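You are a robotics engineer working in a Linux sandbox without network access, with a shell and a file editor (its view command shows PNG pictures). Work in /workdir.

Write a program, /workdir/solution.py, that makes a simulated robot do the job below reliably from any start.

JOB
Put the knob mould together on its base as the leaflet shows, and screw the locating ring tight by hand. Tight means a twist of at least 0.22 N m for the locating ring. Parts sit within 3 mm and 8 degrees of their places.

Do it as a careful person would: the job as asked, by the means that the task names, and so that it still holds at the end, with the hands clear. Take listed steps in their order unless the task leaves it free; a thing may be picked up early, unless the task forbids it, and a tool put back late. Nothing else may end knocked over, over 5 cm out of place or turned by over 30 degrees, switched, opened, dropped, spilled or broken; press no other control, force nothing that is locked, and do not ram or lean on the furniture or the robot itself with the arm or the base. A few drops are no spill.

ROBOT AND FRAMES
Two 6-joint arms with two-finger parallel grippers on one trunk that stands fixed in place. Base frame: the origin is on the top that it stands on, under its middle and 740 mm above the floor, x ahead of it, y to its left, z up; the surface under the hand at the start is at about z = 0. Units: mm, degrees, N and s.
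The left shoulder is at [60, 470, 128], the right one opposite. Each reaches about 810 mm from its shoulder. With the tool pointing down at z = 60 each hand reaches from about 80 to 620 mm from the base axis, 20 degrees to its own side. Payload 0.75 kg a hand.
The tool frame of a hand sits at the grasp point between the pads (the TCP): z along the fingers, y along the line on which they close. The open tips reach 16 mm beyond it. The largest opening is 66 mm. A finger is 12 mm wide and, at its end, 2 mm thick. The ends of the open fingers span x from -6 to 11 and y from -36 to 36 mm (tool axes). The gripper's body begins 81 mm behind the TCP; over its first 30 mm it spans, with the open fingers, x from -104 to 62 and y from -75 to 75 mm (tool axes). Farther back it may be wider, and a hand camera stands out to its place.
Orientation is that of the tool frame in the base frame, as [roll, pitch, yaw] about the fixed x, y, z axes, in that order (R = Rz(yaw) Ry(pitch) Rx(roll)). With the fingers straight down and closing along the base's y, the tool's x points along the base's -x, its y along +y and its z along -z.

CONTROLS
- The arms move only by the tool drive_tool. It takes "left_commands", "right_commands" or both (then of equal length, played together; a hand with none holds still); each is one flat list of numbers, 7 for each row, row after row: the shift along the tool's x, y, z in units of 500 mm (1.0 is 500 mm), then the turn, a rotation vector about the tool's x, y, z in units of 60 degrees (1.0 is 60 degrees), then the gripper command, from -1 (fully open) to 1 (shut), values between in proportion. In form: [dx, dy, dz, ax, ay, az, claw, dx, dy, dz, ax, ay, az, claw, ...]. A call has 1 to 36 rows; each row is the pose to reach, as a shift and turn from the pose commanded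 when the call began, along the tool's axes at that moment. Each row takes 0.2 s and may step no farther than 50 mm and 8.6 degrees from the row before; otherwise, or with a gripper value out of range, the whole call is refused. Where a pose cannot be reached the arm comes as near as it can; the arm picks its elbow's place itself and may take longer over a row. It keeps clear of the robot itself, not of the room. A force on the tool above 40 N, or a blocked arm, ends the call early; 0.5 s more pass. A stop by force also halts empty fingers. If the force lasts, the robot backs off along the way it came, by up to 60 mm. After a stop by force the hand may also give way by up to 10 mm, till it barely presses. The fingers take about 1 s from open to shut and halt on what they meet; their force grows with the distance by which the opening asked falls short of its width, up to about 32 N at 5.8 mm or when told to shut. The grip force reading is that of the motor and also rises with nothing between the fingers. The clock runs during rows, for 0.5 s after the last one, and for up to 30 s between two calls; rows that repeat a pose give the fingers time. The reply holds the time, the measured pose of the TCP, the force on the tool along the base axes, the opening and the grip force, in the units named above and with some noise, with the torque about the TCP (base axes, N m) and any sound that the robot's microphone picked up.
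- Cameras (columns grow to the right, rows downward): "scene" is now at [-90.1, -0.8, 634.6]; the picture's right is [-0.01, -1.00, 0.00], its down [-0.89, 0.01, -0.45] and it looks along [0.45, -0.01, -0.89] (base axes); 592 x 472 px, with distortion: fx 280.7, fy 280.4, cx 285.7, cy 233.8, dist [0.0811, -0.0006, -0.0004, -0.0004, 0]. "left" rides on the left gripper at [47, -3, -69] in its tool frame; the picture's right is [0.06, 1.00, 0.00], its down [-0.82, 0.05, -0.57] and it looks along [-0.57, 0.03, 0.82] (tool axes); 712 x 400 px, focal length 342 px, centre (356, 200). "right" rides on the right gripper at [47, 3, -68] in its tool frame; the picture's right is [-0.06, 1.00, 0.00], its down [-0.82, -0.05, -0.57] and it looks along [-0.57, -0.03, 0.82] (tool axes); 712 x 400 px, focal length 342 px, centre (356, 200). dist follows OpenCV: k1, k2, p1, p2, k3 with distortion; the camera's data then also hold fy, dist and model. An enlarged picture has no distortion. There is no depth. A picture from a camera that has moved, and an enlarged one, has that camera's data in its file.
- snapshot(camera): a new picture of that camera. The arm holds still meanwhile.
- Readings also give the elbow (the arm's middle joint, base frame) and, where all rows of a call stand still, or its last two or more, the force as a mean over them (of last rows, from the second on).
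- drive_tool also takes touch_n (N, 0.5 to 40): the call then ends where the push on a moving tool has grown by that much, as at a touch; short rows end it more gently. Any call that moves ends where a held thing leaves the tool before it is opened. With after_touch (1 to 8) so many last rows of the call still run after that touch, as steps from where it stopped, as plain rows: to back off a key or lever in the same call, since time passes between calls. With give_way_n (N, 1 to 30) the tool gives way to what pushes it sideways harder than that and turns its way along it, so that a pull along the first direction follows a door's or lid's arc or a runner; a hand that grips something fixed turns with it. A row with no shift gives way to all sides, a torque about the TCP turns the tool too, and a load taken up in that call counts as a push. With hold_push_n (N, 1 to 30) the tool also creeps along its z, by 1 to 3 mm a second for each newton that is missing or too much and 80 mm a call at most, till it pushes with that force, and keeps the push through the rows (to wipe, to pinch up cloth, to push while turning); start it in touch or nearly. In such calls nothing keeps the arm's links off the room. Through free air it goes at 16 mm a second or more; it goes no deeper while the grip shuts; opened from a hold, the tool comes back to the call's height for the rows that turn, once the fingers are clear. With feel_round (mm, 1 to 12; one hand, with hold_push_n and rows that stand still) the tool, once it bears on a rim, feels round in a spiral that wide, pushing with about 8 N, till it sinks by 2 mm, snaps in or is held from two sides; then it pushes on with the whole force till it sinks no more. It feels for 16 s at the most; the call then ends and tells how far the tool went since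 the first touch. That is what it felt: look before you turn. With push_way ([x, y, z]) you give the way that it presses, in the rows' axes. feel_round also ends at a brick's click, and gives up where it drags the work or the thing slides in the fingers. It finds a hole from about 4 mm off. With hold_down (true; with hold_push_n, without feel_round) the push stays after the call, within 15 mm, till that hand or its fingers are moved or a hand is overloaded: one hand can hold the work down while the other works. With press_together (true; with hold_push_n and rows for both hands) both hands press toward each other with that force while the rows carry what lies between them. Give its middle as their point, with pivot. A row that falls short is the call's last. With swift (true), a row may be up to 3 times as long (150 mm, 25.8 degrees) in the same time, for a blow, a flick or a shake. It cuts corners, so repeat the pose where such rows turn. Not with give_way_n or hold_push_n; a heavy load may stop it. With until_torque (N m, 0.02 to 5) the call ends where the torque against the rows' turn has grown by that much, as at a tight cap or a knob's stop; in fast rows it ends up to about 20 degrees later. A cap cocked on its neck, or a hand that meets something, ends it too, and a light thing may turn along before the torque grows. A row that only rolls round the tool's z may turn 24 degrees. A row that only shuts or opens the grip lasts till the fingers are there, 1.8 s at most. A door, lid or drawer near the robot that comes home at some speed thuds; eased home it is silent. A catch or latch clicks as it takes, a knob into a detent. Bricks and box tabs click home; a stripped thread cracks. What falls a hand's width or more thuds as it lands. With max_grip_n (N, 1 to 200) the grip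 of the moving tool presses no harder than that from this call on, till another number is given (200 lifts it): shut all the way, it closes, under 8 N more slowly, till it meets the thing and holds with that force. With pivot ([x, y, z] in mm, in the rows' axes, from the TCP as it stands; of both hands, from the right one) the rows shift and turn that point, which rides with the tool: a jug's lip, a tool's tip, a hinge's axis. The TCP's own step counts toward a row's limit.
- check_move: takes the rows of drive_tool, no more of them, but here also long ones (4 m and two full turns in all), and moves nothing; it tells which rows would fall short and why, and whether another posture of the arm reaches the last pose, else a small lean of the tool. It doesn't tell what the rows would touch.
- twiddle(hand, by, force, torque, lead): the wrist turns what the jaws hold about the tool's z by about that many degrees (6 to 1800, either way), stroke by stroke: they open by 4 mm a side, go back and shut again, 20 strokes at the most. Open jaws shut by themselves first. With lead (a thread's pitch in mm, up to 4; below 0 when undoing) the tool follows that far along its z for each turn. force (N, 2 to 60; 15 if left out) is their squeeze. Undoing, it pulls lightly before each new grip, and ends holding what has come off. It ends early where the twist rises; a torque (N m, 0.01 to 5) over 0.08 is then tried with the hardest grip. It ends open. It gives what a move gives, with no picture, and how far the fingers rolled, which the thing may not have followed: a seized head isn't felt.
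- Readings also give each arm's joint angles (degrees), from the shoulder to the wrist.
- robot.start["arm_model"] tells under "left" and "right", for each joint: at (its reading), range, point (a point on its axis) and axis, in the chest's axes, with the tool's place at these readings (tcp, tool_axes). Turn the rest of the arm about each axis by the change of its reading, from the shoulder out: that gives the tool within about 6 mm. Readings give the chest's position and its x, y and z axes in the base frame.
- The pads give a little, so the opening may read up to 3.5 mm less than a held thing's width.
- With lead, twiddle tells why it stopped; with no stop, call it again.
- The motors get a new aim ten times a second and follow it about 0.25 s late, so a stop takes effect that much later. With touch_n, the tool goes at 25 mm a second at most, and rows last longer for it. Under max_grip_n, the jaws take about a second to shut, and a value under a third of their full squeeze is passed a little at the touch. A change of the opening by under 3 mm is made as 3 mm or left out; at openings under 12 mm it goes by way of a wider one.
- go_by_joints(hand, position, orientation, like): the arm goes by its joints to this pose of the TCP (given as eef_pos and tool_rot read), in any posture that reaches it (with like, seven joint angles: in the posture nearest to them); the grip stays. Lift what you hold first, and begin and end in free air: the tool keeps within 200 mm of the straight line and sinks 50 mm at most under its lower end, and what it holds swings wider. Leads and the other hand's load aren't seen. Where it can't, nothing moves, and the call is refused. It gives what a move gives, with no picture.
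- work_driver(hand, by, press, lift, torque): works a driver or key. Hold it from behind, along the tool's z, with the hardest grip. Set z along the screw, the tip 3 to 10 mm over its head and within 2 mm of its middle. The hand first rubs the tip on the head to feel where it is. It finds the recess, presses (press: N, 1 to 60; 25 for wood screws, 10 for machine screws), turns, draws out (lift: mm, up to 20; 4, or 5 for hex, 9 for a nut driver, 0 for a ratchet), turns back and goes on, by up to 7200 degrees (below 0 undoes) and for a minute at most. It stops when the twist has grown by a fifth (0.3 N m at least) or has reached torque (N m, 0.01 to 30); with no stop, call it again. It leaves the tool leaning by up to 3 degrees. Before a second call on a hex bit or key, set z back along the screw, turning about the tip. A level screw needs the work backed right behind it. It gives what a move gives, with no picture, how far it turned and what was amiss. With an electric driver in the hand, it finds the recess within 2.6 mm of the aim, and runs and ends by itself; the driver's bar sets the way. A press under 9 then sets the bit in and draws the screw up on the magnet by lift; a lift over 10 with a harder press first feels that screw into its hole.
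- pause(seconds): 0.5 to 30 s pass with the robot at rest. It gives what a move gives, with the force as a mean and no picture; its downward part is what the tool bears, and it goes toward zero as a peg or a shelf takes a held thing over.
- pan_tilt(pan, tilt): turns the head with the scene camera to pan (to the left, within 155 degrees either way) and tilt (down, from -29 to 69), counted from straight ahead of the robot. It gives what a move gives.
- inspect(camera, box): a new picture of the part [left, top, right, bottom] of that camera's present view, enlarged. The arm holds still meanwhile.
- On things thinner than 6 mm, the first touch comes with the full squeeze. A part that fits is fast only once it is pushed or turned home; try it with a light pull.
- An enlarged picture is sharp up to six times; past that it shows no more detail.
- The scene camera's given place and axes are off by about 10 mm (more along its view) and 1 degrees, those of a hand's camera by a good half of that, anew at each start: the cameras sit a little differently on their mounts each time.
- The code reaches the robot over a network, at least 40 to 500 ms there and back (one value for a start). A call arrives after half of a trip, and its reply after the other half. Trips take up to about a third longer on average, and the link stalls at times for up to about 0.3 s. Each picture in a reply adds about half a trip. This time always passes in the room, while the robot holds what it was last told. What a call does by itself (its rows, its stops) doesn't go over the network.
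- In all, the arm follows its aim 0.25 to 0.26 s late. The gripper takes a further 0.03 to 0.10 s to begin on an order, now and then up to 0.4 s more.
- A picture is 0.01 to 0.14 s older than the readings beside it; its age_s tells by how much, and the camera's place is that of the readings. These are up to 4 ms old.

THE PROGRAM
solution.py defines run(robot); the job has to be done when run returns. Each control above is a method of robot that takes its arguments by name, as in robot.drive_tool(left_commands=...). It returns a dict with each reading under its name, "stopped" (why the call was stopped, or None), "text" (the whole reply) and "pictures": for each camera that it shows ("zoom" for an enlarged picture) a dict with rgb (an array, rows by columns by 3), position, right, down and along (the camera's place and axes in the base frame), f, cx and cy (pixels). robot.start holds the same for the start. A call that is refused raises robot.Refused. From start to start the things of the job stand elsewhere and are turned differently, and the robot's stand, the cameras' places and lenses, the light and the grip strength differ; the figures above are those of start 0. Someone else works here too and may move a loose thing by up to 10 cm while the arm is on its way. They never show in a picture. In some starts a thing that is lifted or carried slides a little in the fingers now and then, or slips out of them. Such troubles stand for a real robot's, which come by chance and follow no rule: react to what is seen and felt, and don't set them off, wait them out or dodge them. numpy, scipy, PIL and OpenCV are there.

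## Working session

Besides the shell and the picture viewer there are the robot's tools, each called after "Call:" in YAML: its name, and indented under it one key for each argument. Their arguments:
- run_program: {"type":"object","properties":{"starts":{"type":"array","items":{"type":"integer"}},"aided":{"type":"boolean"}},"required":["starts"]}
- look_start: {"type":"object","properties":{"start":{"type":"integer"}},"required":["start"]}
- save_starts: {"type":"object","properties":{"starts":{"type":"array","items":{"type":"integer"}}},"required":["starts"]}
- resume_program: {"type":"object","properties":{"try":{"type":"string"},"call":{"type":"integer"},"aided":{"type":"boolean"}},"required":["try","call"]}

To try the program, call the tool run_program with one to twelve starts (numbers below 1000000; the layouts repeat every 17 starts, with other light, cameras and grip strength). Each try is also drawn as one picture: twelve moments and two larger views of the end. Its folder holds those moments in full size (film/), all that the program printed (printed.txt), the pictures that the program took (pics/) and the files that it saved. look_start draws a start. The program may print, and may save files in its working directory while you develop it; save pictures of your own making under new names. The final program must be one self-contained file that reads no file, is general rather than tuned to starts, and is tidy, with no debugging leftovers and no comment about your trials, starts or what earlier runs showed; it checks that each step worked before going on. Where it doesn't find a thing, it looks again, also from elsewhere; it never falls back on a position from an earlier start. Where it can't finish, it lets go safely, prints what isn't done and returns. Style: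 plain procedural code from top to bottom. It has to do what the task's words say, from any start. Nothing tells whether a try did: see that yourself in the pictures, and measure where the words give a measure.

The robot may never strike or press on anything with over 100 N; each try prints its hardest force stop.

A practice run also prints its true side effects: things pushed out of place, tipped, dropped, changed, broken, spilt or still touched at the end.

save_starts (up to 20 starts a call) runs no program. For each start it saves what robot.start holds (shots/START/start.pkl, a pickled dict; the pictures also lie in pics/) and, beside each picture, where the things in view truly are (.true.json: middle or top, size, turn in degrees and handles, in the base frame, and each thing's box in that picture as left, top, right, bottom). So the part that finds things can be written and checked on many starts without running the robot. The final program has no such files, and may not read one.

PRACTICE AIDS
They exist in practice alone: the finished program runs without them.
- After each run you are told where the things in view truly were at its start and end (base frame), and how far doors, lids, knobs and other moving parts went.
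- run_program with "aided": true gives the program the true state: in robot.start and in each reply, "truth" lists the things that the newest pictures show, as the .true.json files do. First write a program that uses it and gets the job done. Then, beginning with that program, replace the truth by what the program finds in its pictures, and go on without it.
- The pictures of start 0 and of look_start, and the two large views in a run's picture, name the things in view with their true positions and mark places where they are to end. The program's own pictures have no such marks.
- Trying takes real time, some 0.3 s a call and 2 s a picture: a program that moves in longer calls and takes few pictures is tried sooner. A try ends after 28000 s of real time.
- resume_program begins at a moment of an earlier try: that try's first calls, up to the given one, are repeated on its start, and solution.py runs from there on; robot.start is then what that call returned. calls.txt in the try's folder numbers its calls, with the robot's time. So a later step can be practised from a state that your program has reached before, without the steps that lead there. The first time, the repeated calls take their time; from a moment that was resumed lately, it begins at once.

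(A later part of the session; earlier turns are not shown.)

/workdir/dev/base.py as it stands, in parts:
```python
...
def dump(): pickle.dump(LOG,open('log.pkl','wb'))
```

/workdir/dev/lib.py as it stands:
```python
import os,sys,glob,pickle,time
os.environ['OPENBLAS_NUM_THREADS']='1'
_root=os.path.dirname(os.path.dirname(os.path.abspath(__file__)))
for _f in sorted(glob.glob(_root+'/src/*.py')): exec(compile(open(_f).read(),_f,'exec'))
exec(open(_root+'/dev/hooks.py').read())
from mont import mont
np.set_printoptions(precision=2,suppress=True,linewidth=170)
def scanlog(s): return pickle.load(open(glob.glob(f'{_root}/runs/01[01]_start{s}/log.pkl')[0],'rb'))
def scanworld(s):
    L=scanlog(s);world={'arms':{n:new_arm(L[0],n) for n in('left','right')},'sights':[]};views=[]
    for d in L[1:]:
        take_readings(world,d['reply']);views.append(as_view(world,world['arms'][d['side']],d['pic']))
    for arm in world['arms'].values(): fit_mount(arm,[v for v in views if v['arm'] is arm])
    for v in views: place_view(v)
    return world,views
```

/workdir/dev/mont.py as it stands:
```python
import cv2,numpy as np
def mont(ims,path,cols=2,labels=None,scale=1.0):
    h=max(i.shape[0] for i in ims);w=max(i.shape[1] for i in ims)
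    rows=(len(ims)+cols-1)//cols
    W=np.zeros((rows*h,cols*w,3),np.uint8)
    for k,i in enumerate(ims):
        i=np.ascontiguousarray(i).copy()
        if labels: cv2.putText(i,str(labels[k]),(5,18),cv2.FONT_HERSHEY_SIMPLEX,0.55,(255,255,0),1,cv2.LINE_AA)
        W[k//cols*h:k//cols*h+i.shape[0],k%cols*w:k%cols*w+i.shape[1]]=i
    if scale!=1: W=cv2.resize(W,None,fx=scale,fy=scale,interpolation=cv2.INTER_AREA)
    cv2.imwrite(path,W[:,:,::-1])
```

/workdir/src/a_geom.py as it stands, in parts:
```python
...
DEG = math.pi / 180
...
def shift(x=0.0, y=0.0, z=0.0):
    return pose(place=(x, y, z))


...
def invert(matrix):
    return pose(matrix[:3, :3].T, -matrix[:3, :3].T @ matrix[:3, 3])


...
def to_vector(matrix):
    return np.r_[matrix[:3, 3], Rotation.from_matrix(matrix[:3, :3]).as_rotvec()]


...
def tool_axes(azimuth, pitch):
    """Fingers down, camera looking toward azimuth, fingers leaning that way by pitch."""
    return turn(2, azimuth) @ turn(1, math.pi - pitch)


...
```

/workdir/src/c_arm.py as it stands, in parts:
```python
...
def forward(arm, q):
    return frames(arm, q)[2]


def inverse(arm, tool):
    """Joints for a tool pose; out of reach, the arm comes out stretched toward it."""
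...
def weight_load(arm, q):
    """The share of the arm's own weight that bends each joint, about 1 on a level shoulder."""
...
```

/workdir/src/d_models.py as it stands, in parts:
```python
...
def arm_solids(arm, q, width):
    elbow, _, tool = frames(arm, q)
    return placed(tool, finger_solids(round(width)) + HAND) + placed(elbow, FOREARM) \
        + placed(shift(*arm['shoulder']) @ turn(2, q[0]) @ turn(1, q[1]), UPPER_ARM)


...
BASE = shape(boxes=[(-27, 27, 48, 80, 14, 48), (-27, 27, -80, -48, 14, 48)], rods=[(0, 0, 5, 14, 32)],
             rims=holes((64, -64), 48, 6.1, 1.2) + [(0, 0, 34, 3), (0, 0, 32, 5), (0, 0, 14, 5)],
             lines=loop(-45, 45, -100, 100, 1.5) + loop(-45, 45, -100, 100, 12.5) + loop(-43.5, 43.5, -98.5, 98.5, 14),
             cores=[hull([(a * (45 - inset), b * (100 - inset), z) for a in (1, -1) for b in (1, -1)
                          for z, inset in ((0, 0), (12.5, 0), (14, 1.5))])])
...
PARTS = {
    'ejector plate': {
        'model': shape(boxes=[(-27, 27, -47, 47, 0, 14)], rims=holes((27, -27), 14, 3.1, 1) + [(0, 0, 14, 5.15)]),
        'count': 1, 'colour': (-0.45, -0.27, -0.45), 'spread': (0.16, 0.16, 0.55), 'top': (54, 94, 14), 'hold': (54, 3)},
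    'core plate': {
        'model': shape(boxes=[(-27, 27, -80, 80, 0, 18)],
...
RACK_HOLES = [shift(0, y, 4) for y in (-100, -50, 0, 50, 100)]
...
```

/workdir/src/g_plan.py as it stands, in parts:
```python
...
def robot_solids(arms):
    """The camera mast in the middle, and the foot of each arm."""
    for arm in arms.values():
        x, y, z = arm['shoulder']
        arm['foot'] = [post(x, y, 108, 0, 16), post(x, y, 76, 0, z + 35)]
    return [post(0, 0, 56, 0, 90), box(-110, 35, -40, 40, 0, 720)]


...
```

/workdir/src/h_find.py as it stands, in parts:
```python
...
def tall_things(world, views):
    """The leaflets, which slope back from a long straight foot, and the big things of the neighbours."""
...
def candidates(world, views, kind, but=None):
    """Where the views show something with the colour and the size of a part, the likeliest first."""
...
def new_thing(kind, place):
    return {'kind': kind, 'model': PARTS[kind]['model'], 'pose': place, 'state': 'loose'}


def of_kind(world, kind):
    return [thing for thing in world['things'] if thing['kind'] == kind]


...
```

Call:
run_program:
  starts: [4,11,7]

```text
start 4: the program crashed; ended at 890 s after 642 calls; force stops 0; side effects: none; picture: runs/018_start4/film.png
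truly, at the start (base frame, mm): ejector plate middle [159.0, 209.0, 7.0], turned 105.0 degrees; core plate middle [429.0, 166.0, 9.0], turned -91.0 degrees; cavity plate middle [464.0, 345.0, 14.0], turned -134.0 degrees; ejector pin middle [355.0, -155.0, 34.0], turned -90.0 degrees; guide pillar middle [355.0, -305.0, 37.0], turned -90.0 degrees; return spring middle [337.0, -409.0, 10.0], turned -169.0 degrees; core insert middle [194.0, 6.0, 10.0], turned 169.0 degrees; ejector pin middle [355.0, -205.0, 34.0], turned -90.0 degrees; guide pillar middle [355.0, -355.0, 37.0], turned -90.0 degrees; return spring middle [284.0, -302.0, 10.0], turned -1.0 degrees; core insert middle [366.0, -65.0, 10.0], turned -176.0 degrees; sprue bush middle [418.0, -177.0, 18.0], turned 146.0 degrees; locating ring middle [269.0, -247.0, 10.0], turned -143.0 degrees; mould base middle [290.0, 10.0, 24.0], turned -90.0 degrees; mould leaflet middle [575.0, -24.0, 133.0], turned -92.0 degrees; hot end leaflet middle [638.0, -610.0, 133.0], turned -90.0 degrees
truly, at the end (base frame, mm): ejector plate middle [290.0, 10.0, 21.0], turned 90.0 degrees; core plate middle [429.0, 166.0, 9.0], turned -91.0 degrees; cavity plate middle [464.0, 345.0, 14.0], turned -134.0 degrees; ejector pin middle [290.0, 37.0, 46.0], turned -47.0 degrees; guide pillar middle [290.0, -54.0, 59.0], turned -60.0 degrees; return spring middle [290.0, 37.0, 38.0], turned -155.0 degrees; core insert middle [194.0, 6.0, 10.0], turned 169.0 degrees; ejector pin middle [290.0, -17.0, 46.0], turned -45.0 degrees; guide pillar middle [290.0, 74.0, 59.0], turned -61.0 degrees; return spring middle [291.0, -16.0, 38.0], turned 66.0 degrees; core insert middle [366.0, -65.0, 10.0], turned -176.0 degrees; sprue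 bush middle [418.0, -177.0, 18.0], turned 146.0 degrees; locating ring middle [269.0, -247.0, 10.0], turned -143.0 degrees; blue test plug middle [224.0, 636.0, 6.0], turned 0.0 degrees; red test plug middle [272.0, 636.0, 6.0], turned 0.0 degrees; brown test plug middle [320.0, 636.0, 6.0], turned 0.0 degrees
Traceback (most recent call last):
  File "solution.py", line 1446, in run
    fit_part(world,thing,of_kind(world,on)[0]['pose']@shift(0,y,z),entry)
    ~~~~~~~~^^^^^^^^^^^^^^^^^^^^^^^^^^^^^^^^^^^^^^^^^^^^^^^^^^^^^^^^^^^^^
  File "solution.py", line 1391, in fit_part
    _, arm, grip, seat = carry_plans(world, thing, thing['pose'], seat)[0]
                         ~~~~~~~~~~~~~~~~~~~~~~~~~~~~~~~~~~~~~~~~~~~~~~^^^
IndexError: list index out of range

start 11: the program ran to its end; ended at 1428 s after 963 calls; force stops 0; side effects: km bush is still touched; picture: runs/018_start11/film.png
truly, at the start (base frame, mm): core plate middle [254.0, 352.0, 9.0], turned -91.0 degrees; cavity plate middle [362.0, 188.0, 14.0], turned -89.0 degrees; return spring middle [362.0, -174.0, 10.0], turned 135.0 degrees; core insert middle [411.0, 50.0, 10.0], turned 64.0 degrees; sprue bush middle [473.0, -205.0, 18.0], turned -115.0 degrees; locating ring middle [329.0, -83.0, 10.0], turned 68.0 degrees; mould base middle [240.0, 10.0, 24.0], turned -90.0 degrees; mould leaflet middle [551.0, 47.0, 133.0], turned -92.0 degrees
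truly, at the end (base frame, mm): ejector plate middle [240.0, 10.0, 21.0], turned 89.0 degrees; core plate middle [240.0, 9.0, 57.0], turned -90.0 degrees; cavity plate middle [240.0, 9.0, 85.0], turned -90.0 degrees; guide pillar middle [240.0, -54.0, 59.0], turned -59.0 degrees; return spring middle [241.0, 37.0, 38.0], turned 72.0 degrees; core insert middle [240.0, -18.0, 72.0], turned 33.0 degrees; sprue bush middle [471.0, -205.0, 61.0], turned -115.0 degrees; locating ring middle [329.0, -83.0, 10.0], turned 68.0 degrees; mould leaflet middle [551.0, 47.0, 133.0], turned -92.0 degrees; mould base middle [240.0, 10.0, 24.0], turned -90.0 degrees; hot end leaflet middle [588.0, -610.0, 133.0], turned -90.0 degrees

start 7: the program crashed; ended at 586 s after 460 calls; force stops 0; side effects: none; picture: runs/018_start7/film.png
truly, at the start (base frame, mm): ejector plate middle [143.0, 299.0, 7.0], turned -75.0 degrees; core plate middle [253.0, 241.0, 9.0], turned -94.0 degrees; cavity plate middle [429.0, 341.0, 14.0], turned 160.0 degrees; ejector pin middle [305.0, -155.0, 34.0], turned -90.0 degrees; guide pillar middle [305.0, -305.0, 37.0], turned -90.0 degrees; return spring middle [30.0, 78.0, 10.0], turned 142.0 degrees; core insert middle [148.0, -247.0, 10.0], turned -34.0 degrees; ejector pin middle [305.0, -205.0, 34.0], turned -90.0 degrees; guide pillar middle [305.0, -355.0, 37.0], turned -90.0 degrees; return spring middle [328.0, -56.0, 10.0], turned -156.0 degrees; core insert middle [385.0, -413.0, 10.0], turned -71.0 degrees; sprue bush middle [244.0, -313.0, 18.0], turned -21.0 degrees; locating ring middle [407.0, -336.0, 10.0], turned 144.0 degrees; mould base middle [240.0, 10.0, 24.0], turned -90.0 degrees; mould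 leaflet middle [539.0, -9.0, 133.0], turned -91.0 degrees; hot end leaflet middle [588.0, -610.0, 133.0], turned -90.0 degrees
truly, at the end (base frame, mm): ejector plate middle [240.0, 10.0, 21.0], turned -90.0 degrees; core plate middle [253.0, 241.0, 9.0], turned -94.0 degrees; cavity plate middle [429.0, 341.0, 14.0], turned 160.0 degrees; ejector pin middle [240.0, 37.0, 46.0], turned -61.0 degrees; guide pillar middle [305.0, -305.0, 37.0], turned -90.0 degrees; return spring middle [30.0, 78.0, 10.0], turned 142.0 degrees; core insert middle [148.0, -247.0, 10.0], turned -34.0 degrees; ejector pin middle [240.0, -17.0, 46.0], turned -45.0 degrees; guide pillar middle [305.0, -355.0, 37.0], turned -90.0 degrees; return spring middle [240.0, 38.0, 38.0], turned -172.0 degrees; core insert middle [385.0, -413.0, 10.0], turned -71.0 degrees; sprue bush middle [244.0, -313.0, 18.0], turned -21.0 degrees; locating ring middle [407.0, -336.0, 10.0], turned 144.0 degrees; red test plug middle [222.0, 636.0, 6.0], turned 0.0 degrees; brown test plug middle [270.0, 636.0, 6.0], turned 0.0 degrees; blue test plug middle [174.0, 636.0, 6.0], turned 0.0 degrees
Traceback (most recent call last):
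  File "solution.py", line 1446, in run
    fit_part(world,thing,of_kind(world,on)[0]['pose']@shift(0,y,z),entry)
    ~~~~~~~~^^^^^^^^^^^^^^^^^^^^^^^^^^^^^^^^^^^^^^^^^^^^^^^^^^^^^^^^^^^^^
  File "solution.py", line 1391, in fit_part
    _, arm, grip, seat = carry_plans(world, thing, thing['pose'], seat)[0]
                         ~~~~~~~~~~~~~~~~~~~~~~~~~~~~~~~~~~~~~~~~~~~~~~^^^
IndexError: list index out of range
```

```bash
cd /workdir && awk '/PLAN guide pillar/{p=1} p' runs/018_start11/out.txt | cut -c1-150 | tail -130; grep -c . runs/018_start4/out.txt; grep -E "SEAT|PLAN" runs/018_start4/out.txt
```

```text
PLAN guide pillar right [ 23. -96. 135.   4.  32. -10.] [ 71. -46.  61.   2.  55.  -5.]
  grip width 10.8
  fit044 guide pillar sup [0.88 0.75 0.56 0.24 0.62 0.64 0.53] n [ 82 103] x [ 0.6 -0.4  0.4 -0.3  0.2  0.1]
  miss [-0.41 -0.63  6.92 -0.07  0.58  0.57] in hand [17.4  0.  51. ] [-19.9  -0. ]
  fit045 guide pillar sup [0.91 0.74 0.57 0.31 0.6  0.88 0.77] n [ 87 102] x [ 0.  -0.  -0.   0.1  0.  -0. ]
  miss [ 0.45 -0.26 -0.02  0.13  0.05 -0.14] in hand [17.4 -0.  51. ] [-19.9   0. ]
  lower 21 [-0.1 -0.1 20.6 -0.   0.2  0.1] 1
  lower 16 [-0.2  0.2 16.6 -0.   0.2  0.2] 3
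  lower 11 [-0.3  0.2 11.1 -0.   0.2  0.1] 4
  lower 6 [-0.2  0.1  6.8 -0.   0.2  0.2] 3
  lower 1 [-0.4  0.3  2.2 -0.   0.2  0.1] 3
  lower -4 [ 0.2  0.7 -0.5  0.1 -0.1  0.1] 13
  lower -9 [ 0.9  1.2 -0.7  0.4 -0.6 -0.1] 16
  fit046 guide pillar sup [0.83 0.76 0.58 0.35 0.69 0.83 0.68] n [85 84] x [-0.8 -0.9  0.3 -0.1  0.   0. ]
  SEAT guide pillar [ 0.16  0.24  0.12  0.31 -0.54 -0.12]
PLAN guide pillar right [ 35. -91. 130.  -3.  32.   7.] [ 68. -67.  95.  -4.  42.  10.]
  grip width 10.8
  fit049 guide pillar sup [0.92 0.87 0.4  0.   0.35 0.   0.   0.56] n [ 91 106] x [ 0.7  0.1 -0.5  0.3  0.  -0.1]
  miss [ 0.39 -1.72  8.74 -0.84 -0.04  0.12] in hand [17.  -0.2 49.7] [-19.4   0.3]
  fit050 guide pillar sup [0.88 0.66 0.46 0.   0.46 0.   0.   0.93] n [ 89 103] x [ 0.1 -0.  -0.2 -0.  -0.1  0. ]
  miss [-0.43 -0.28  0.85  0.5  -0.87 -0.18] in hand [17.1 -0.2 49.6] [-19.3   0.3]
  lower 22 [-0.9 -0.2 20.9 -0.1 -0.  -0.2] 0
  lower 17 [-0.2 -0.1 17.  -0.1 -0.1  0.4] 4
  lower 12 [-0.5  0.  12.   0.3  0.2 -0. ] 4
  lower 7 [-1.  -0.2  6.1 -0.1  0.  -0.2] 0
  lower 2 [-0.6 -0.1  1.8 -0.2  0.2 -0. ] 4
  lower -3 [-0.4  0.   0.3 -0.1  0.1  0.1] 15
  lower -8 [ 0.5  1.1 -0.9  0.5 -0.3 -0.1] 17
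  fit051 guide pillar sup [0.91 0.61 0.54 0.   0.44 0.   0.   0.8 ] n [86 98] x [-0.5 -1.4  0.3  0.1 -0.3  0. ]
  SEAT guide pillar [ 0.03 -0.29 -0.08  0.62 -0.86 -0.13]
PLAN core plate left [-23. -90. 136. -14.  40.  78.] [-67. -53.  75.  -4.  60.  25.]
  grip width 54.0
  fit054 core plate sup [0.89 0.79 0.65 0.08 0.25 0.   0.25 0.   0.  ] n [380 471] x [-0.3  0.  -0.2 -0.  -0.   0. ]
  miss [ 0.   -2.28  8.08  0.29 -0.64 -0.35] in hand [ 3.6  0.  19.9] [-9.9 -0.2]
  fit055 core plate sup [0.9  0.75 0.79 0.   0.   0.   0.25 0.   0.  ] n [388 470] x [ 0.  0. -0. -0.  0. -0.]
  miss [ 0.28 -0.03 -0.79  0.22 -0.4   0.24] in hand [ 3.6  0.  19.8] [-9.9 -0.2]
  lower 42 [ 0.2 -0.7 41.9  0.  -0.2  0.2] 0
  lower 37 [-0.4  0.  34.9  0.1  0.1 -0.3] 0
  lower 32 [ 0.4 -0.4 30.6 -0.1  0.1  0.1] 0
  lower 27 [ 0.6 -0.4 27.2  0.   0.1  0.3] 2
  lower 22 [ 0.7 -0.4 21.9  0.  -0.1  0.1] 0
  lower 17 [-0.5 -0.3 17.5 -0.1 -0.  -0.3] 0
  lower 12 [-0.4 -0.5 12.3  0.2  0.2 -0.1] 0
  lower 7 [-0.  -0.6  7.6  0.1  0.1 -0.1] 1
  lower 2 [ 0.1 -0.6 -0.8  0.   0.1  0.1] 2
  lower -3 [ 0.1 -0.8 -0.9 -0.1 -0.   0.1] 8
  lower -8 [-0.  -1.2 -1.3 -0.4 -0.1 -0.1] 12
  fit056 core plate sup [0.9  0.7  0.7  0.   0.   0.89 0.83 0.86 0.58] n [299 453] x [ 0.3  1.1  0.5  0.2 -0.2 -0.1]
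  SEAT core plate [ 0.31 -0.16  0.15  0.12 -0.59 -0.2 ]
PLAN core insert right [ 71. -89. 134.   3.  24.  -7.] [ 70. -53.  72.   2.  51.  -6.]
  grip width 14.8
  fit059 core insert sup [0.96 0.89 0.7  0.8  0.   0.   0.82 0.61 0.7  0.47] n [144 132] x [ 0.  -0.1  0.1  0.1 -0.1 -0. ]
  miss [ 0.17 -0.16  7.49  0.18 -0.22 -0.35] in hand [ 8.8 -0.1 28.5] [-19.4   0.1]
  fit060 core insert sup [0.95 0.91 0.64 0.81 0.   0.   0.85 0.58 0.67 0.58] n [142 133] x [-0.1  0.2  0.2  0.2  0.2 -0.1]
  miss [-0.18 -0.2  -1.29 -0.63 -0.02 -0.2 ] in hand [ 8.8 -0.1 28.7] [-19.8   0.3]
  lower 18 [ 0.2 -0.  15.9 -0.1 -0.3  0.3] 0
  lower 13 [ 0.3 -0.3 13.  -0.   0.  -0.1] 4
  lower 8 [ 0.2 -0.6  8.4 -0.3 -0.3  0.1] 2
  lower 3 [ 0.5  0.4  7.2  0.1 -0.5  0.3] 9
  lower -2 [ 0.5  1.   5.7  0.4 -0.5  0.3] 13
  fit061 core insert sup [0.89 0.85 0.71 0.84 0.   0.   0.87 0.68 0.   0.53] n [140 141] x [-0.2 -0.3  0.2 -0.4  0.5  0. ]
  SEAT core insert [ 0.24  0.61  6.16 -0.36  0.5   0.3 ]
PLAN core insert left [-51. -47.  74.   3.  43.  -7.] [-69. -56.  78.  -3.  49.   7.]
  grip width 14.8
  fit064 core insert sup [0.9  0.89 0.79 0.84 0.   0.   0.73 0.76 0.88 0.   0.51] n [ 99 148] x [-0.  -0.1 -0.1  0.2 -0.1 -0.1]
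  miss [-0.15 -1.24  6.61  0.33 -0.46 -0.01] in hand [ 8.6 -0.1 28.3] [-19.4   0.6]
  fit065 core insert sup [0.92 0.84 0.81 0.83 0.   0.   0.62 0.89 0.88 0.   0.62] n [110 148] x [-0.   0.   0.2 -0.2  0.2  0.1]
  miss [-0.05  0.02 -0.13  0.42  0.04 -0.09] in hand [ 8.6 -0.1 28.6] [-19.8   0.4]
  lower 19 [-0.1  0.4 19.4  0.3 -0.  -0.1] 5
  lower 14 [-0.5  0.8 13.8  0.4  0.   0. ] 5
  lower 9 [-0.2  0.6  8.7  0.4  0.   0. ] 4
  lower 4 [ 0.9 -0.3  7.1 -0.1 -0.3 -0. ] 8
  lower -1 [ 0.8 -1.3  5.7 -0.3 -0.5  0.1] 14
  fit066 core insert sup [0.91 0.79 0.82 0.72 0.   0.   0.84 0.87 0.85 0.   0.  ] n [113 143] x [-0.3  0.4  0.1  0.3  0.5  0. ]
  SEAT core insert [ 0.58 -0.81  6.15  0.2   0.59  0.06]
PLAN cavity plate left [-40. -62.  98. -10.  47.  56.] [-67. -55.  73.  -4.  63.  24.]
  grip width 53.6
  fit069 cavity plate sup [0.94 0.99 0.79 0.64 0.   0.   0.67 0.95 0.67 0.46 0.   0.  ] n [283 343] x [ 0.1  0.   0.2  0.2  0.  -0.3]
  miss [ 0.42  1.48  6.15  0.67  0.52 -0.06] in hand [ 3.8 -0.  22.2] [-10.1   0.3]
  fit070 cavity plate sup [0.94 0.96 0.8  0.7  0.   0.   0.5  0.95 0.08 0.18 0.   0.  ] n [280 357] x [-0.   0.   0.  -0.1 -0.   0. ]
  miss [-0.42 -0.63  1.13  0.01 -0.16 -0.1 ] in hand [ 3.8 -0.  22.2] [-10.1   0.3]
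  fit071 cavity plate sup [0.93 0.96 0.81 0.71 0.   0.   0.57 0.89 0.08 0.47 0.   0.  ] n [281 350] x [ 0.  0.  0. -0. -0. -0.]
  miss [-0.18 -0.63 -0.01 -0.08  0.16  0.13] in hand [ 3.8 -0.  22.2] [-10.1   0.2]
  fit072 cavity plate sup [0.93 0.97 0.78 0.75 0.   0.   0.52 0.89 0.25 0.4  0.   0.  ] n [278 349] x [ 0.  -0.  -0.   0.1  0.  -0. ]
  miss [ 0.61  0.39 -0.01  0.13  0.11  0.07] in hand [ 3.8 -0.  22.2] [-10.1   0.3]
  fit073 cavity plate sup [0.93 0.97 0.87 0.71 0.   0.   0.5  0.94 0.08 0.31 0.   0.  ] n [280 348] x [ 0.   0.  -0.  -0.1 -0.   0. ]
  miss [-1.06 -0.31  0.22 -0.11 -0.18  0.06] in hand [ 3.8 -0.  22.2] [-10.1   0.2]
  fit074 cavity plate sup [0.94 0.97 0.79 0.7  0.   0.   0.43 1.   0.17 0.41 0.   0.  ] n [282 350] x [-0.  -0.   0.   0.1  0.  -0. ]
  miss [ 0.78  0.3  -0.23  0.12  0.13  0.24] in hand [ 3.8 -0.  22.2] [-10.1   0.3]
  lower 26 [ 0.8 -0.9 27.3  0.   0.   0.1] 1
  lower 21 [ 0.6 -1.4 23.3 -0.1 -0.1 -0. ] 3
  lower 16 [ 0.5 -0.5 16.9  0.1 -0.1  0.1] -1
  lower 11 [ 0.8 -0.4 12.2  0.1 -0.1 -0. ] 0
  lower 6 [ 0.9 -0.4  7.9  0.1 -0.1  0.1] 1
  lower 1 [ 1.  -0.4  5.4  0.  -0.1  0. ] 5
  lower -4 [ 0.8 -1.   4.9 -0.3 -0.2  0. ] 16
  fit075 cavity plate sup [0.84 0.77 0.7  0.89 0.   0.   0.   0.   0.5  0.62 0.   0.  ] n [177 433] x [-0.8  0.6  0.3 -0.  -0.4  0.1]
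  SEAT cavity plate [ 0.01 -0.43  5.91 -0.35 -0.94  0.12]
PLAN sprue bush right [  18.  -52.   87.   50.   53. -103.] [ 68. -68.  97.  13.  22. -18.]
  grip width 20.8
TROUBLE no free way for the right arm
cpu 74.48351556 mem 251
118
PLAN ejector plate left [-69. -83. 129.  -1.  35.   6.] [-62. -47.  70.  -6.  58.  31.]
  SEAT ejector plate [-0.27  0.09 -0.    0.07  0.02  0.34]
PLAN ejector pin right [ 47. -68. 104.  -2.  34.   4.] [ 62. -47.  67.  12.  53. -34.]
  SEAT ejector pin [ 0.05  0.3  -0.24  0.8  -0.19 -0.03]
PLAN ejector pin right [ 42. -69. 103.   1.  46.  -4.] [ 61. -51.  71.   6.  60. -31.]
  SEAT ejector pin [ 2.39  1.75 -0.41  1.52 -1.93  0.05]
PLAN spring right [  7. -81. 127.  13.  39. -63.] [ 65. -41.  57.   2.  64. -11.]
  SEAT spring [ 0.68  0.51  0.07  0.53 -0.26  0.16]
PLAN spring right [ 40. -83. 129.  -8.  35.  31.] [ 61. -50.  72.   6.  59. -31.]
  SEAT spring [ 1.26 -0.55  0.07 -0.34 -0.82  0.01]
PLAN guide pillar right [ 19. -88. 128.   7.  31. -16.] [ 68. -42.  55.  -3.  57.  10.]
  SEAT guide pillar [ 0.39  0.15  0.22  0.4  -0.26 -0.13]
PLAN guide pillar right [ 29. -84. 124.   0.  31.  -1.] [ 62. -64.  91.  -1.  43.   2.]
  SEAT guide pillar [ 0.21  0.04 -0.1   0.37 -0.46  0.38]
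```

View /workdir/runs/018_start11/fit066.jpg

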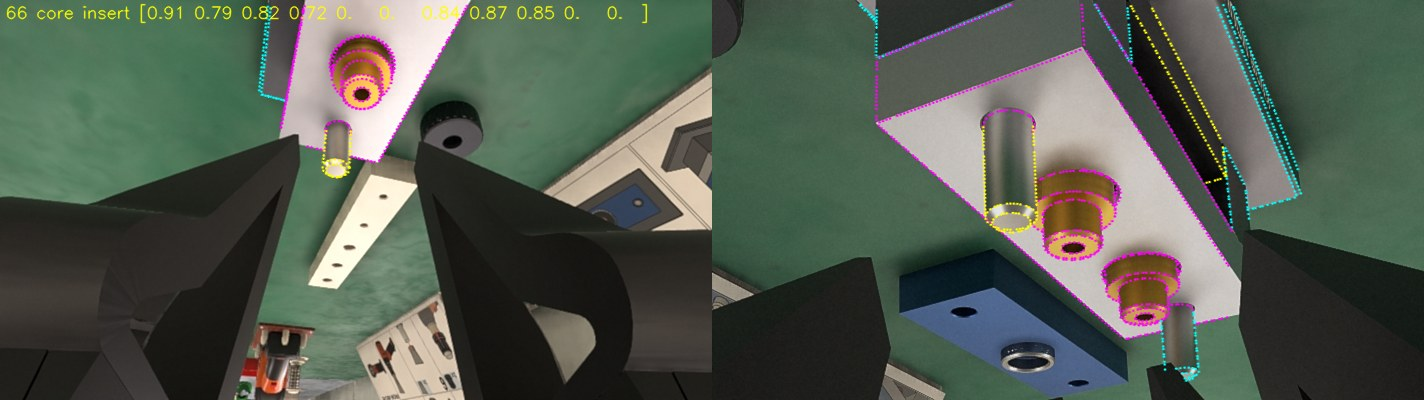

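```bash
cd /workdir && ls . dev runs/018_start11/film | head -120; ls runs/002_start0 runs/003_start0 runs/004_start0; ls runs/00[2-5]_start0/pics | head -60
```

```text
.:
dev
pics
runs
shots
solution.py
src
start0

dev:
base.py
build.py
dimfit.py
find_main.py
fing0.pkl
foot_main.py
hooks.py
job_main.py
kin0.py
layouts.py
lib.py
load_main.py
mont.py
mounts.pkl
parts.pkl
scan_main.py
survey_main.py
t1.py
t10.py
t11.py
t12.py
t13.py
t14.py
t15.py
t16.py
t17.py
t18.py
t19.py
t2.py
t3.py
t4.py
t5.py
t6.py
t7.py
t8.py
t9.py
vis0.py

runs/018_start11/film:
00_0s.png
01_46s.png
02_87s.png
03_166s.png
04_244s.png
05_346s.png
06_482s.png
07_663s.png
08_870s.png
09_1080s.png
10_1260s.png
11_1428s.png
runs/002_start0:
calls.txt
film
film.png
pics
printed.txt
solution.py

runs/003_start0:
calls.txt
film
film.png
log.pkl
pics
printed.txt
solution.py

runs/004_start0:
calls.txt
film
film.png
log.pkl
pics
printed.txt
solution.py
runs/002_start0/pics:
000_left.json
000_left.png
000_right.json
000_right.png
000_scene.json
000_scene.png
003_zoom.json
003_zoom.png
004_zoom.json
004_zoom.png
005_zoom.json
005_zoom.png
006_zoom.json
006_zoom.png
007_zoom.json
007_zoom.png
009_zoom.json
009_zoom.png
010_zoom.json
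010_zoom.png
011_zoom.json
011_zoom.png
012_zoom.json
012_zoom.png

runs/003_start0/pics:
000_left.json
000_left.png
000_right.json
000_right.png
000_scene.json
000_scene.png
005_left.json
005_left.png
006_zoom.json
006_zoom.png
007_zoom.json
007_zoom.png
010_left.json
010_left.png
012_zoom.json
012_zoom.png
016_left.json
016_left.png
017_zoom.json
017_zoom.png
021_left.json
021_left.png
022_zoom.json
022_zoom.png
023_zoom.json
023_zoom.png
027_left.json
027_left.png
028_zoom.json
028_zoom.png
031_left.json
031_left.png
032_zoom.json
```

```bash
cd /workdir && python - <<'E'
import glob,cv2,numpy as np
fs=sorted(glob.glob('runs/003_start0/pics/*zoom.png'))+sorted(glob.glob('runs/002_start0/pics/*zoom.png'))
print(len(fs))
ims=[]
for f in fs[:30]:
    im=cv2.resize(cv2.imread(f),(285,160));cv2.putText(im,f[5:8]+'/'+f.split('/')[-1][:3],(3,14),0,0.5,(0,255,255),1);ims.append(im)
while len(ims)%5: ims.append(ims[0]*0)
cv2.imwrite('/tmp/m.jpg',np.vstack([np.hstack(ims[i:i+5]) for i in range(0,len(ims),5)]))
E
ls pics | head; ls /tmp/*.png /tmp/*.jpg | head -50
```

```text
48
/tmp/a.png
/tmp/b.png
/tmp/m.jpg
/tmp/m0.png
/tmp/m1.png
/tmp/m2.png
```

View /tmp/m.jpg

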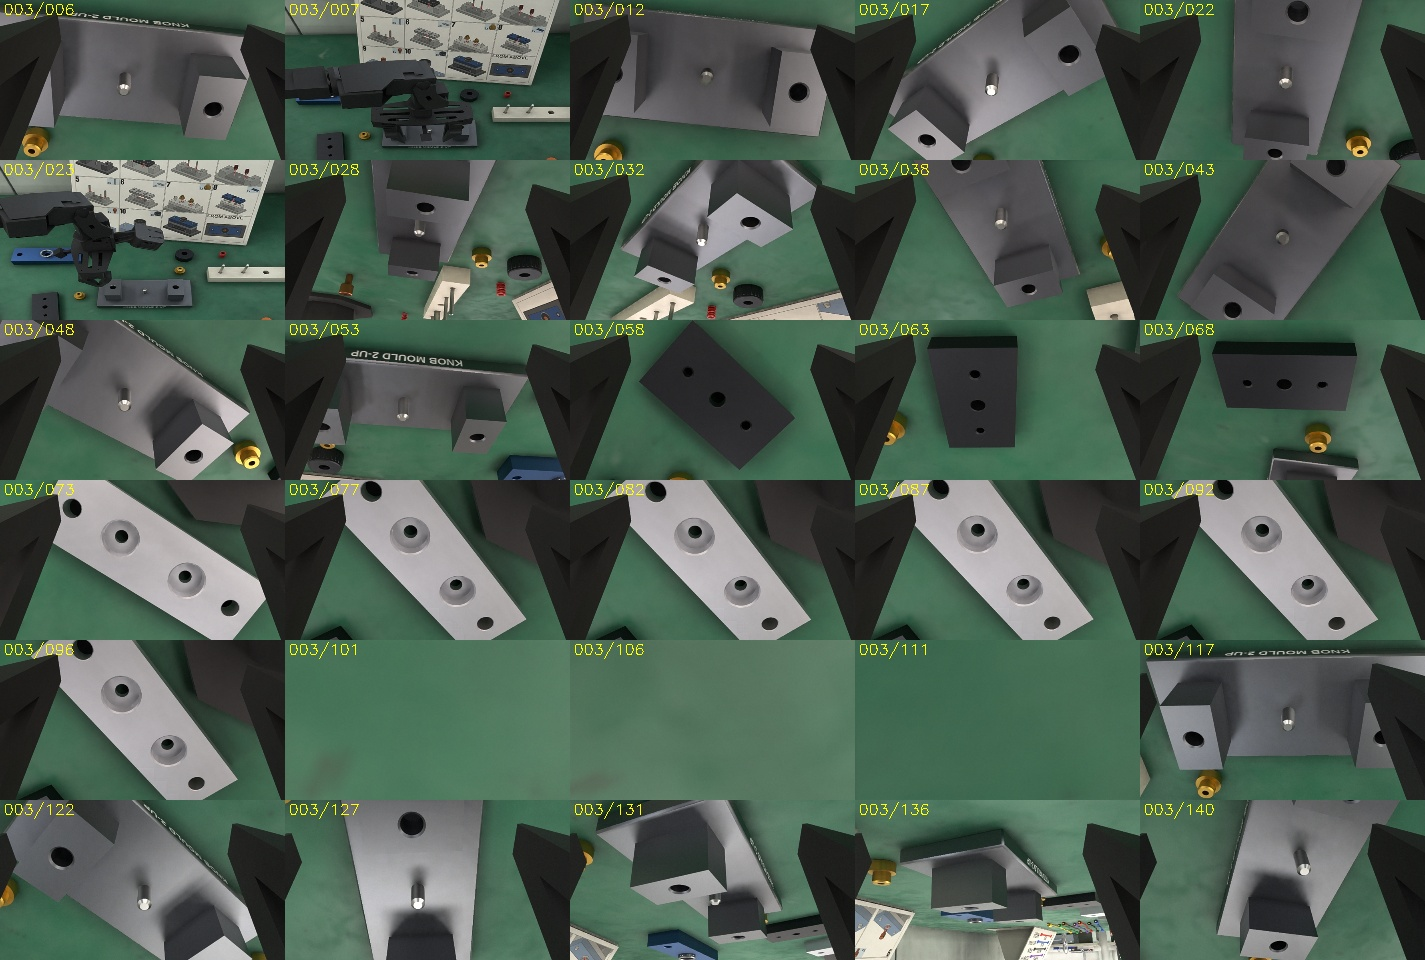

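```bash
cd /workdir && python - <<'E'
import glob,cv2,numpy as np
fs=sorted(glob.glob('runs/002_start0/pics/*zoom.png'))
ims=[]
for f in fs[:30]:
    im=cv2.imread(f);print(f,im.shape);im=cv2.resize(im,(474,378));cv2.putText(im,f[5:8]+'/'+f.split('/')[-1][:3],(3,14),0,0.5,(0,255,255),1);ims.append(im)
while len(ims)%3: ims.append(ims[0]*0)
cv2.imwrite('/tmp/m.jpg',np.vstack([np.hstack(ims[i:i+3]) for i in range(0,len(ims),3)]))
E
```

```text
runs/002_start0/pics/003_zoom.png (476, 592, 3)
runs/002_start0/pics/004_zoom.png (476, 592, 3)
runs/002_start0/pics/005_zoom.png (476, 592, 3)
runs/002_start0/pics/006_zoom.png (476, 592, 3)
runs/002_start0/pics/007_zoom.png (476, 592, 3)
runs/002_start0/pics/009_zoom.png (476, 592, 3)
runs/002_start0/pics/010_zoom.png (476, 592, 3)
runs/002_start0/pics/011_zoom.png (476, 592, 3)
runs/002_start0/pics/012_zoom.png (476, 592, 3)
```

View /tmp/m.jpg

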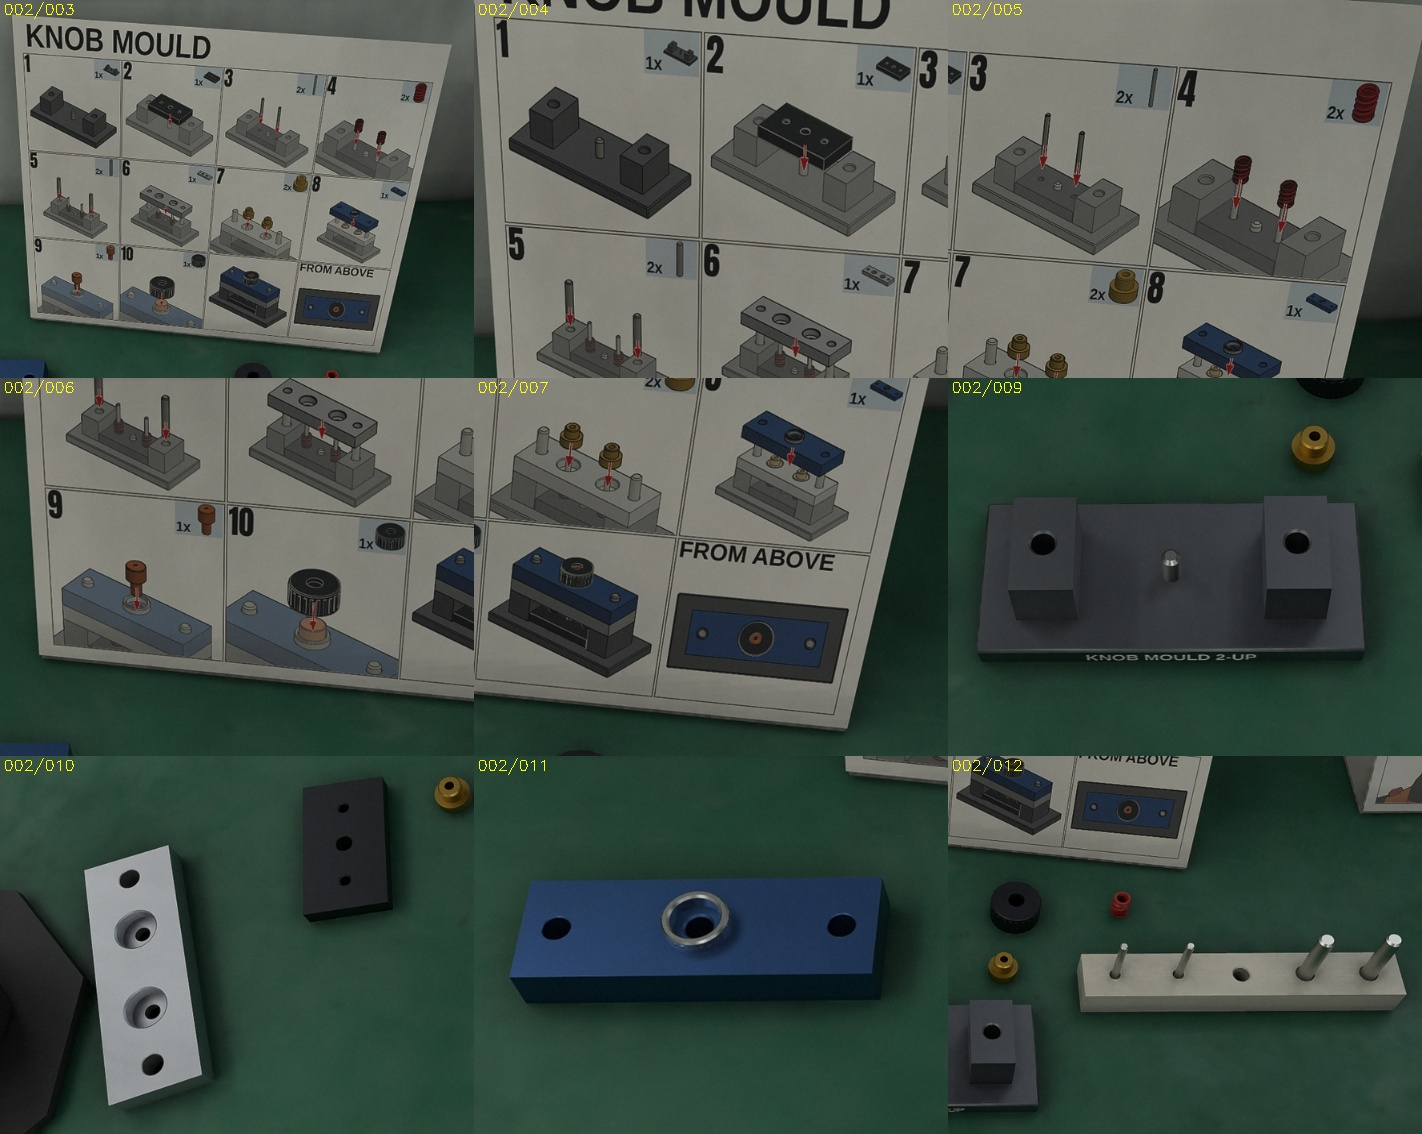

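```bash
cd /workdir
cat > dev/t20.py <<'E'
from lib import *
L,arms=pickle.load(open('../runs/018_start11/log.pkl','rb'))
def jac(arm,q):
    t=forward(arm,q);J=[]
    for u in np.eye(6):
        t2=forward(arm,q+1e-5*u);J.append(np.r_[(t2[:3,3]-t[:3,3])/1000,to_vector(t2@invert(t))[3:]]/1e-5)
    return np.array(J).T
for name in arms:
    arm=arms[name];E=[e for e in L if e[0]==name];X=[];Y=[];G=[];Hd=[]
    for e in E:
        d=e[3][-1]-e[5];tau=jac(arm,e[5]).T@np.r_[e[6],e[7]]
        X.append(d);Y.append(tau);G.append(weight_load(arm,e[5]));Hd.append(e[1])
    X,Y,G=np.array(X)/DEG,np.array(Y),np.array(G)
    for j in range(6):
        A=np.c_[Y[:,j],G[:,j],np.ones(len(X))]
        w=least_squares(lambda c:A@c-X[:,j],np.zeros(3),loss='soft_l1',f_scale=0.05).x
        print(name,j,'deg per Nm, gravity, const',w.round(3),'res',np.median(abs(A@w-X[:,j])).round(3),'tau rng',Y[:,j].min().round(2),Y[:,j].max().round(2))
    for e,x in list(zip(E,X)):
        if e[1]=='core insert' and e[6][2]>7: print(np.array(e[6]),np.array(e[7]),x)
E
cd dev && python t20.py
```

```text
left 0 deg per Nm, gravity, const [-0.23 -0.5  -0.01] res 0.072 tau rng -0.67 0.72
left 1 deg per Nm, gravity, const [-0.33 -0.74 -0.38] res 0.354 tau rng -7.25 4.91
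left 2 deg per Nm, gravity, const [-0.15  0.33 -0.42] res 0.146 tau rng -4.66 6.09
left 3 deg per Nm, gravity, const [ 0.03 -8.9  -0.  ] res 0.117 tau rng -0.62 0.44
left 4 deg per Nm, gravity, const [-0.01 -7.61  0.08] res 0.163 tau rng -2.91 3.01
left 5 deg per Nm, gravity, const [-3.12  0.    0.01] res 0.21 tau rng -0.09 0.12
[-0.1 -1.4  8.5] [ 0.29  0.01 -0.01] [ 0.08 -0.08  0.31 -0.13 -0.39  0.04]
[-0.7  1.  14. ] [ 0.37  0.13 -0.04] [ 0.    0.24  0.46 -0.2  -0.55  0.24]
right 0 deg per Nm, gravity, const [-0.11  0.    0.  ] res 0.07 tau rng -0.94 1.13
right 1 deg per Nm, gravity, const [-0.35 -0.98 -0.25] res 0.261 tau rng -8.9 3.93
right 2 deg per Nm, gravity, const [-0.18 -0.28 -0.21] res 0.139 tau rng -5.92 4.03
right 3 deg per Nm, gravity, const [-0.04 -5.31 -0.01] res 0.114 tau rng -0.62 0.6
right 4 deg per Nm, gravity, const [ 0.03 -6.37  0.07] res 0.137 tau rng -2.57 2.73
right 5 deg per Nm, gravity, const [-0.98  2.    0.01] res 0.156 tau rng -0.09 0.09
[-0.6  0.7  8.7] [-0.29  0.03  0.05] [-0.13 -0.02  0.31  0.27 -0.57 -0.28]
[-1.1 -2.2 12.6] [-0.37  0.08  0.05] [-0.13  0.3   0.41  0.22 -0.7  -0.25]
```

```bash
cd /workdir/dev && ls /tmp/w*.pkl | wc -l && mkdir -p worlds && cat > t21.py <<'E'
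from lib import *
from layouts import L
ref=pickle.load(open('../runs/016_start0/world.pkl','rb'))[0]
for s in range(17):
    world,views=pickle.load(open(f'/tmp/w{s}.pkl','rb'))
    world['tall']=robot_solids(world['arms']);world['base'].update(kind='base',model=BASE,state='fitted');world['things']=[world['base']]
    for v in views:
        v.pop('colours',None);v.pop('toned',None)
        v['blockers']=[x for o,q,w in v['others'] for x in arm_solids(o,q,w)]+world['tall']
    tall=tall_things(world,views);world['tall']=world['tall']+tall
    for v in views: v['blockers']+=tall;del v['table']
    out=f'{s}: '
    for kind in('rack','core plate','cavity plate','ejector plate','locating ring','spring','core insert','sprue bush'):
        c=candidates(world,views,kind);n=PARTS[kind]['count']
        for sc,p in c[:n]:
            if kind=='rack': p=shift(*p[:2,3])
            world['things'].append(new_thing(kind,p));out+=f"{kind[:6]}({p[0,3]:.0f},{p[1,3]:.0f}) "
    r=of_kind(world,'rack')[0]['pose']
    for k,h in zip(['guide pillar']*2+['ejector pin']*2,RACK_HOLES[:2]+RACK_HOLES[3:]): world['things'].append(new_thing(k,r@h))
    world['unknown']=[];world['sights']=[]
    for arm in world['arms'].values():
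        arm['home']=inverse(arm, shift(230, 360 * arm['side'], 310) @ tool_axes(-30 * DEG * arm['side'], 0));arm['q']=arm['home'];arm['width']=66;arm['held']=None;arm['sway']=np.eye(4)
    pickle.dump(world,open(f'worlds/w{s}.pkl','wb'));print(out)
print({k:arm[k] for k in('upper','fore','hand','shoulder')})
E
python t21.py; du -sh worlds
```

```text
17
0: rack(278,-248) core p(96,326) cavity(368,220) ejecto(178,210) locati(360,-94) spring(358,-186) spring(206,-452) core i(214,140) core i(298,-80) sprue (110,-234) 
1: rack(350,-144) core p(304,326) cavity(408,352) ejecto(150,326) locati(118,-170) spring(156,170) spring(290,-60) core i(470,-150) core i(412,-336) sprue (376,214) 
2: rack(248,-206) core p(160,290) cavity(302,178) ejecto(22,248) locati(122,-182) spring(70,56) spring(124,-88) core i(182,-268) core i(422,-278) sprue (334,-132) 
3: rack(354,-206) core p(320,266) cavity(396,68) ejecto(136,330) locati(246,-390) spring(442,-150) spring(246,-244) core i(156,-116) core i(264,-82) sprue (534,-236) 
4: rack(352,-254) core p(426,168) cavity(460,344) ejecto(158,210) locati(266,-246) spring(334,-410) spring(280,-302) core i(192,8) core i(364,-64) sprue (418,-176) 
5: rack(300,-160) core p(230,318) cavity(358,316) ejecto(124,292) locati(54,-278) spring(156,24) spring(352,-218) core i(230,-186) core i(342,32) sprue (88,16) 
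6: rack(356,-6) core p(244,600) cavity(474,578) ejecto(160,254) locati(448,116) spring(438,274) spring(218,58) core i(290,130) core i(344,-188) sprue (470,-26) 
7: rack(296,-248) core p(240,240) cavity(416,340) ejecto(130,304) locati(400,-324) spring(16,82) spring(316,-52) core i(136,-242) core i(376,-398) sprue (238,-302) 
8: rack(352,-302) core p(338,248) cavity(422,202) ejecto(94,210) locati(260,-240) spring(472,-30) spring(102,-198) core i(166,-358) core i(186,72) sprue (296,-164) 
9: rack(354,-308) core p(254,270) cavity(480,292) ejecto(150,294) locati(404,-290) spring(506,-362) spring(262,-182) core i(350,-482) core i(162,-38) sprue (194,-336) 
10: rack(356,-208) core p(268,324) cavity(438,394) ejecto(76,294) locati(410,16) spring(208,-234) spring(230,-304) core i(172,-158) core i(514,-282) sprue (254,-104) 
11: rack(288,-248) core p(246,348) cavity(350,182) ejecto(124,282) locati(314,-88) spring(74,116) spring(342,-180) core i(128,-200) core i(396,44) sprue (460,-212) 
12: rack(330,-116) core p(320,386) cavity(454,462) ejecto(188,340) locati(434,-248) spring(188,-84) spring(258,-140) core i(110,28) core i(132,-200) sprue (350,22) 
13: rack(294,-206) core p(194,316) cavity(352,312) ejecto(20,210) locati(372,-174) spring(384,-16) spring(204,-346) core i(188,-258) core i(334,28) sprue (104,-26) 
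14: rack(344,-204) core p(308,300) cavity(516,362) ejecto(112,168) locati(100,-136) spring(274,-90) spring(450,-242) core i(388,82) core i(130,-206) sprue (258,-126) 
15: rack(304,-154) core p(284,328) cavity(474,402) ejecto(144,306) locati(224,-42) spring(132,234) spring(260,-282) core i(196,-292) core i(334,128) sprue (208,-212) 
16: rack(358,-202) core p(230,332) cavity(404,282) ejecto(164,160) locati(140,-90) spring(392,166) spring(324,-304) core i(246,-194) core i(446,-198) sprue (230,-314) 
{'upper': 305.87490907231995, 'fore': 300.09126944981256, 'hand': 199.8089087102975, 'shoulder': array([  60.2, -469.8,  128. ])}
9.4M	worlds
```

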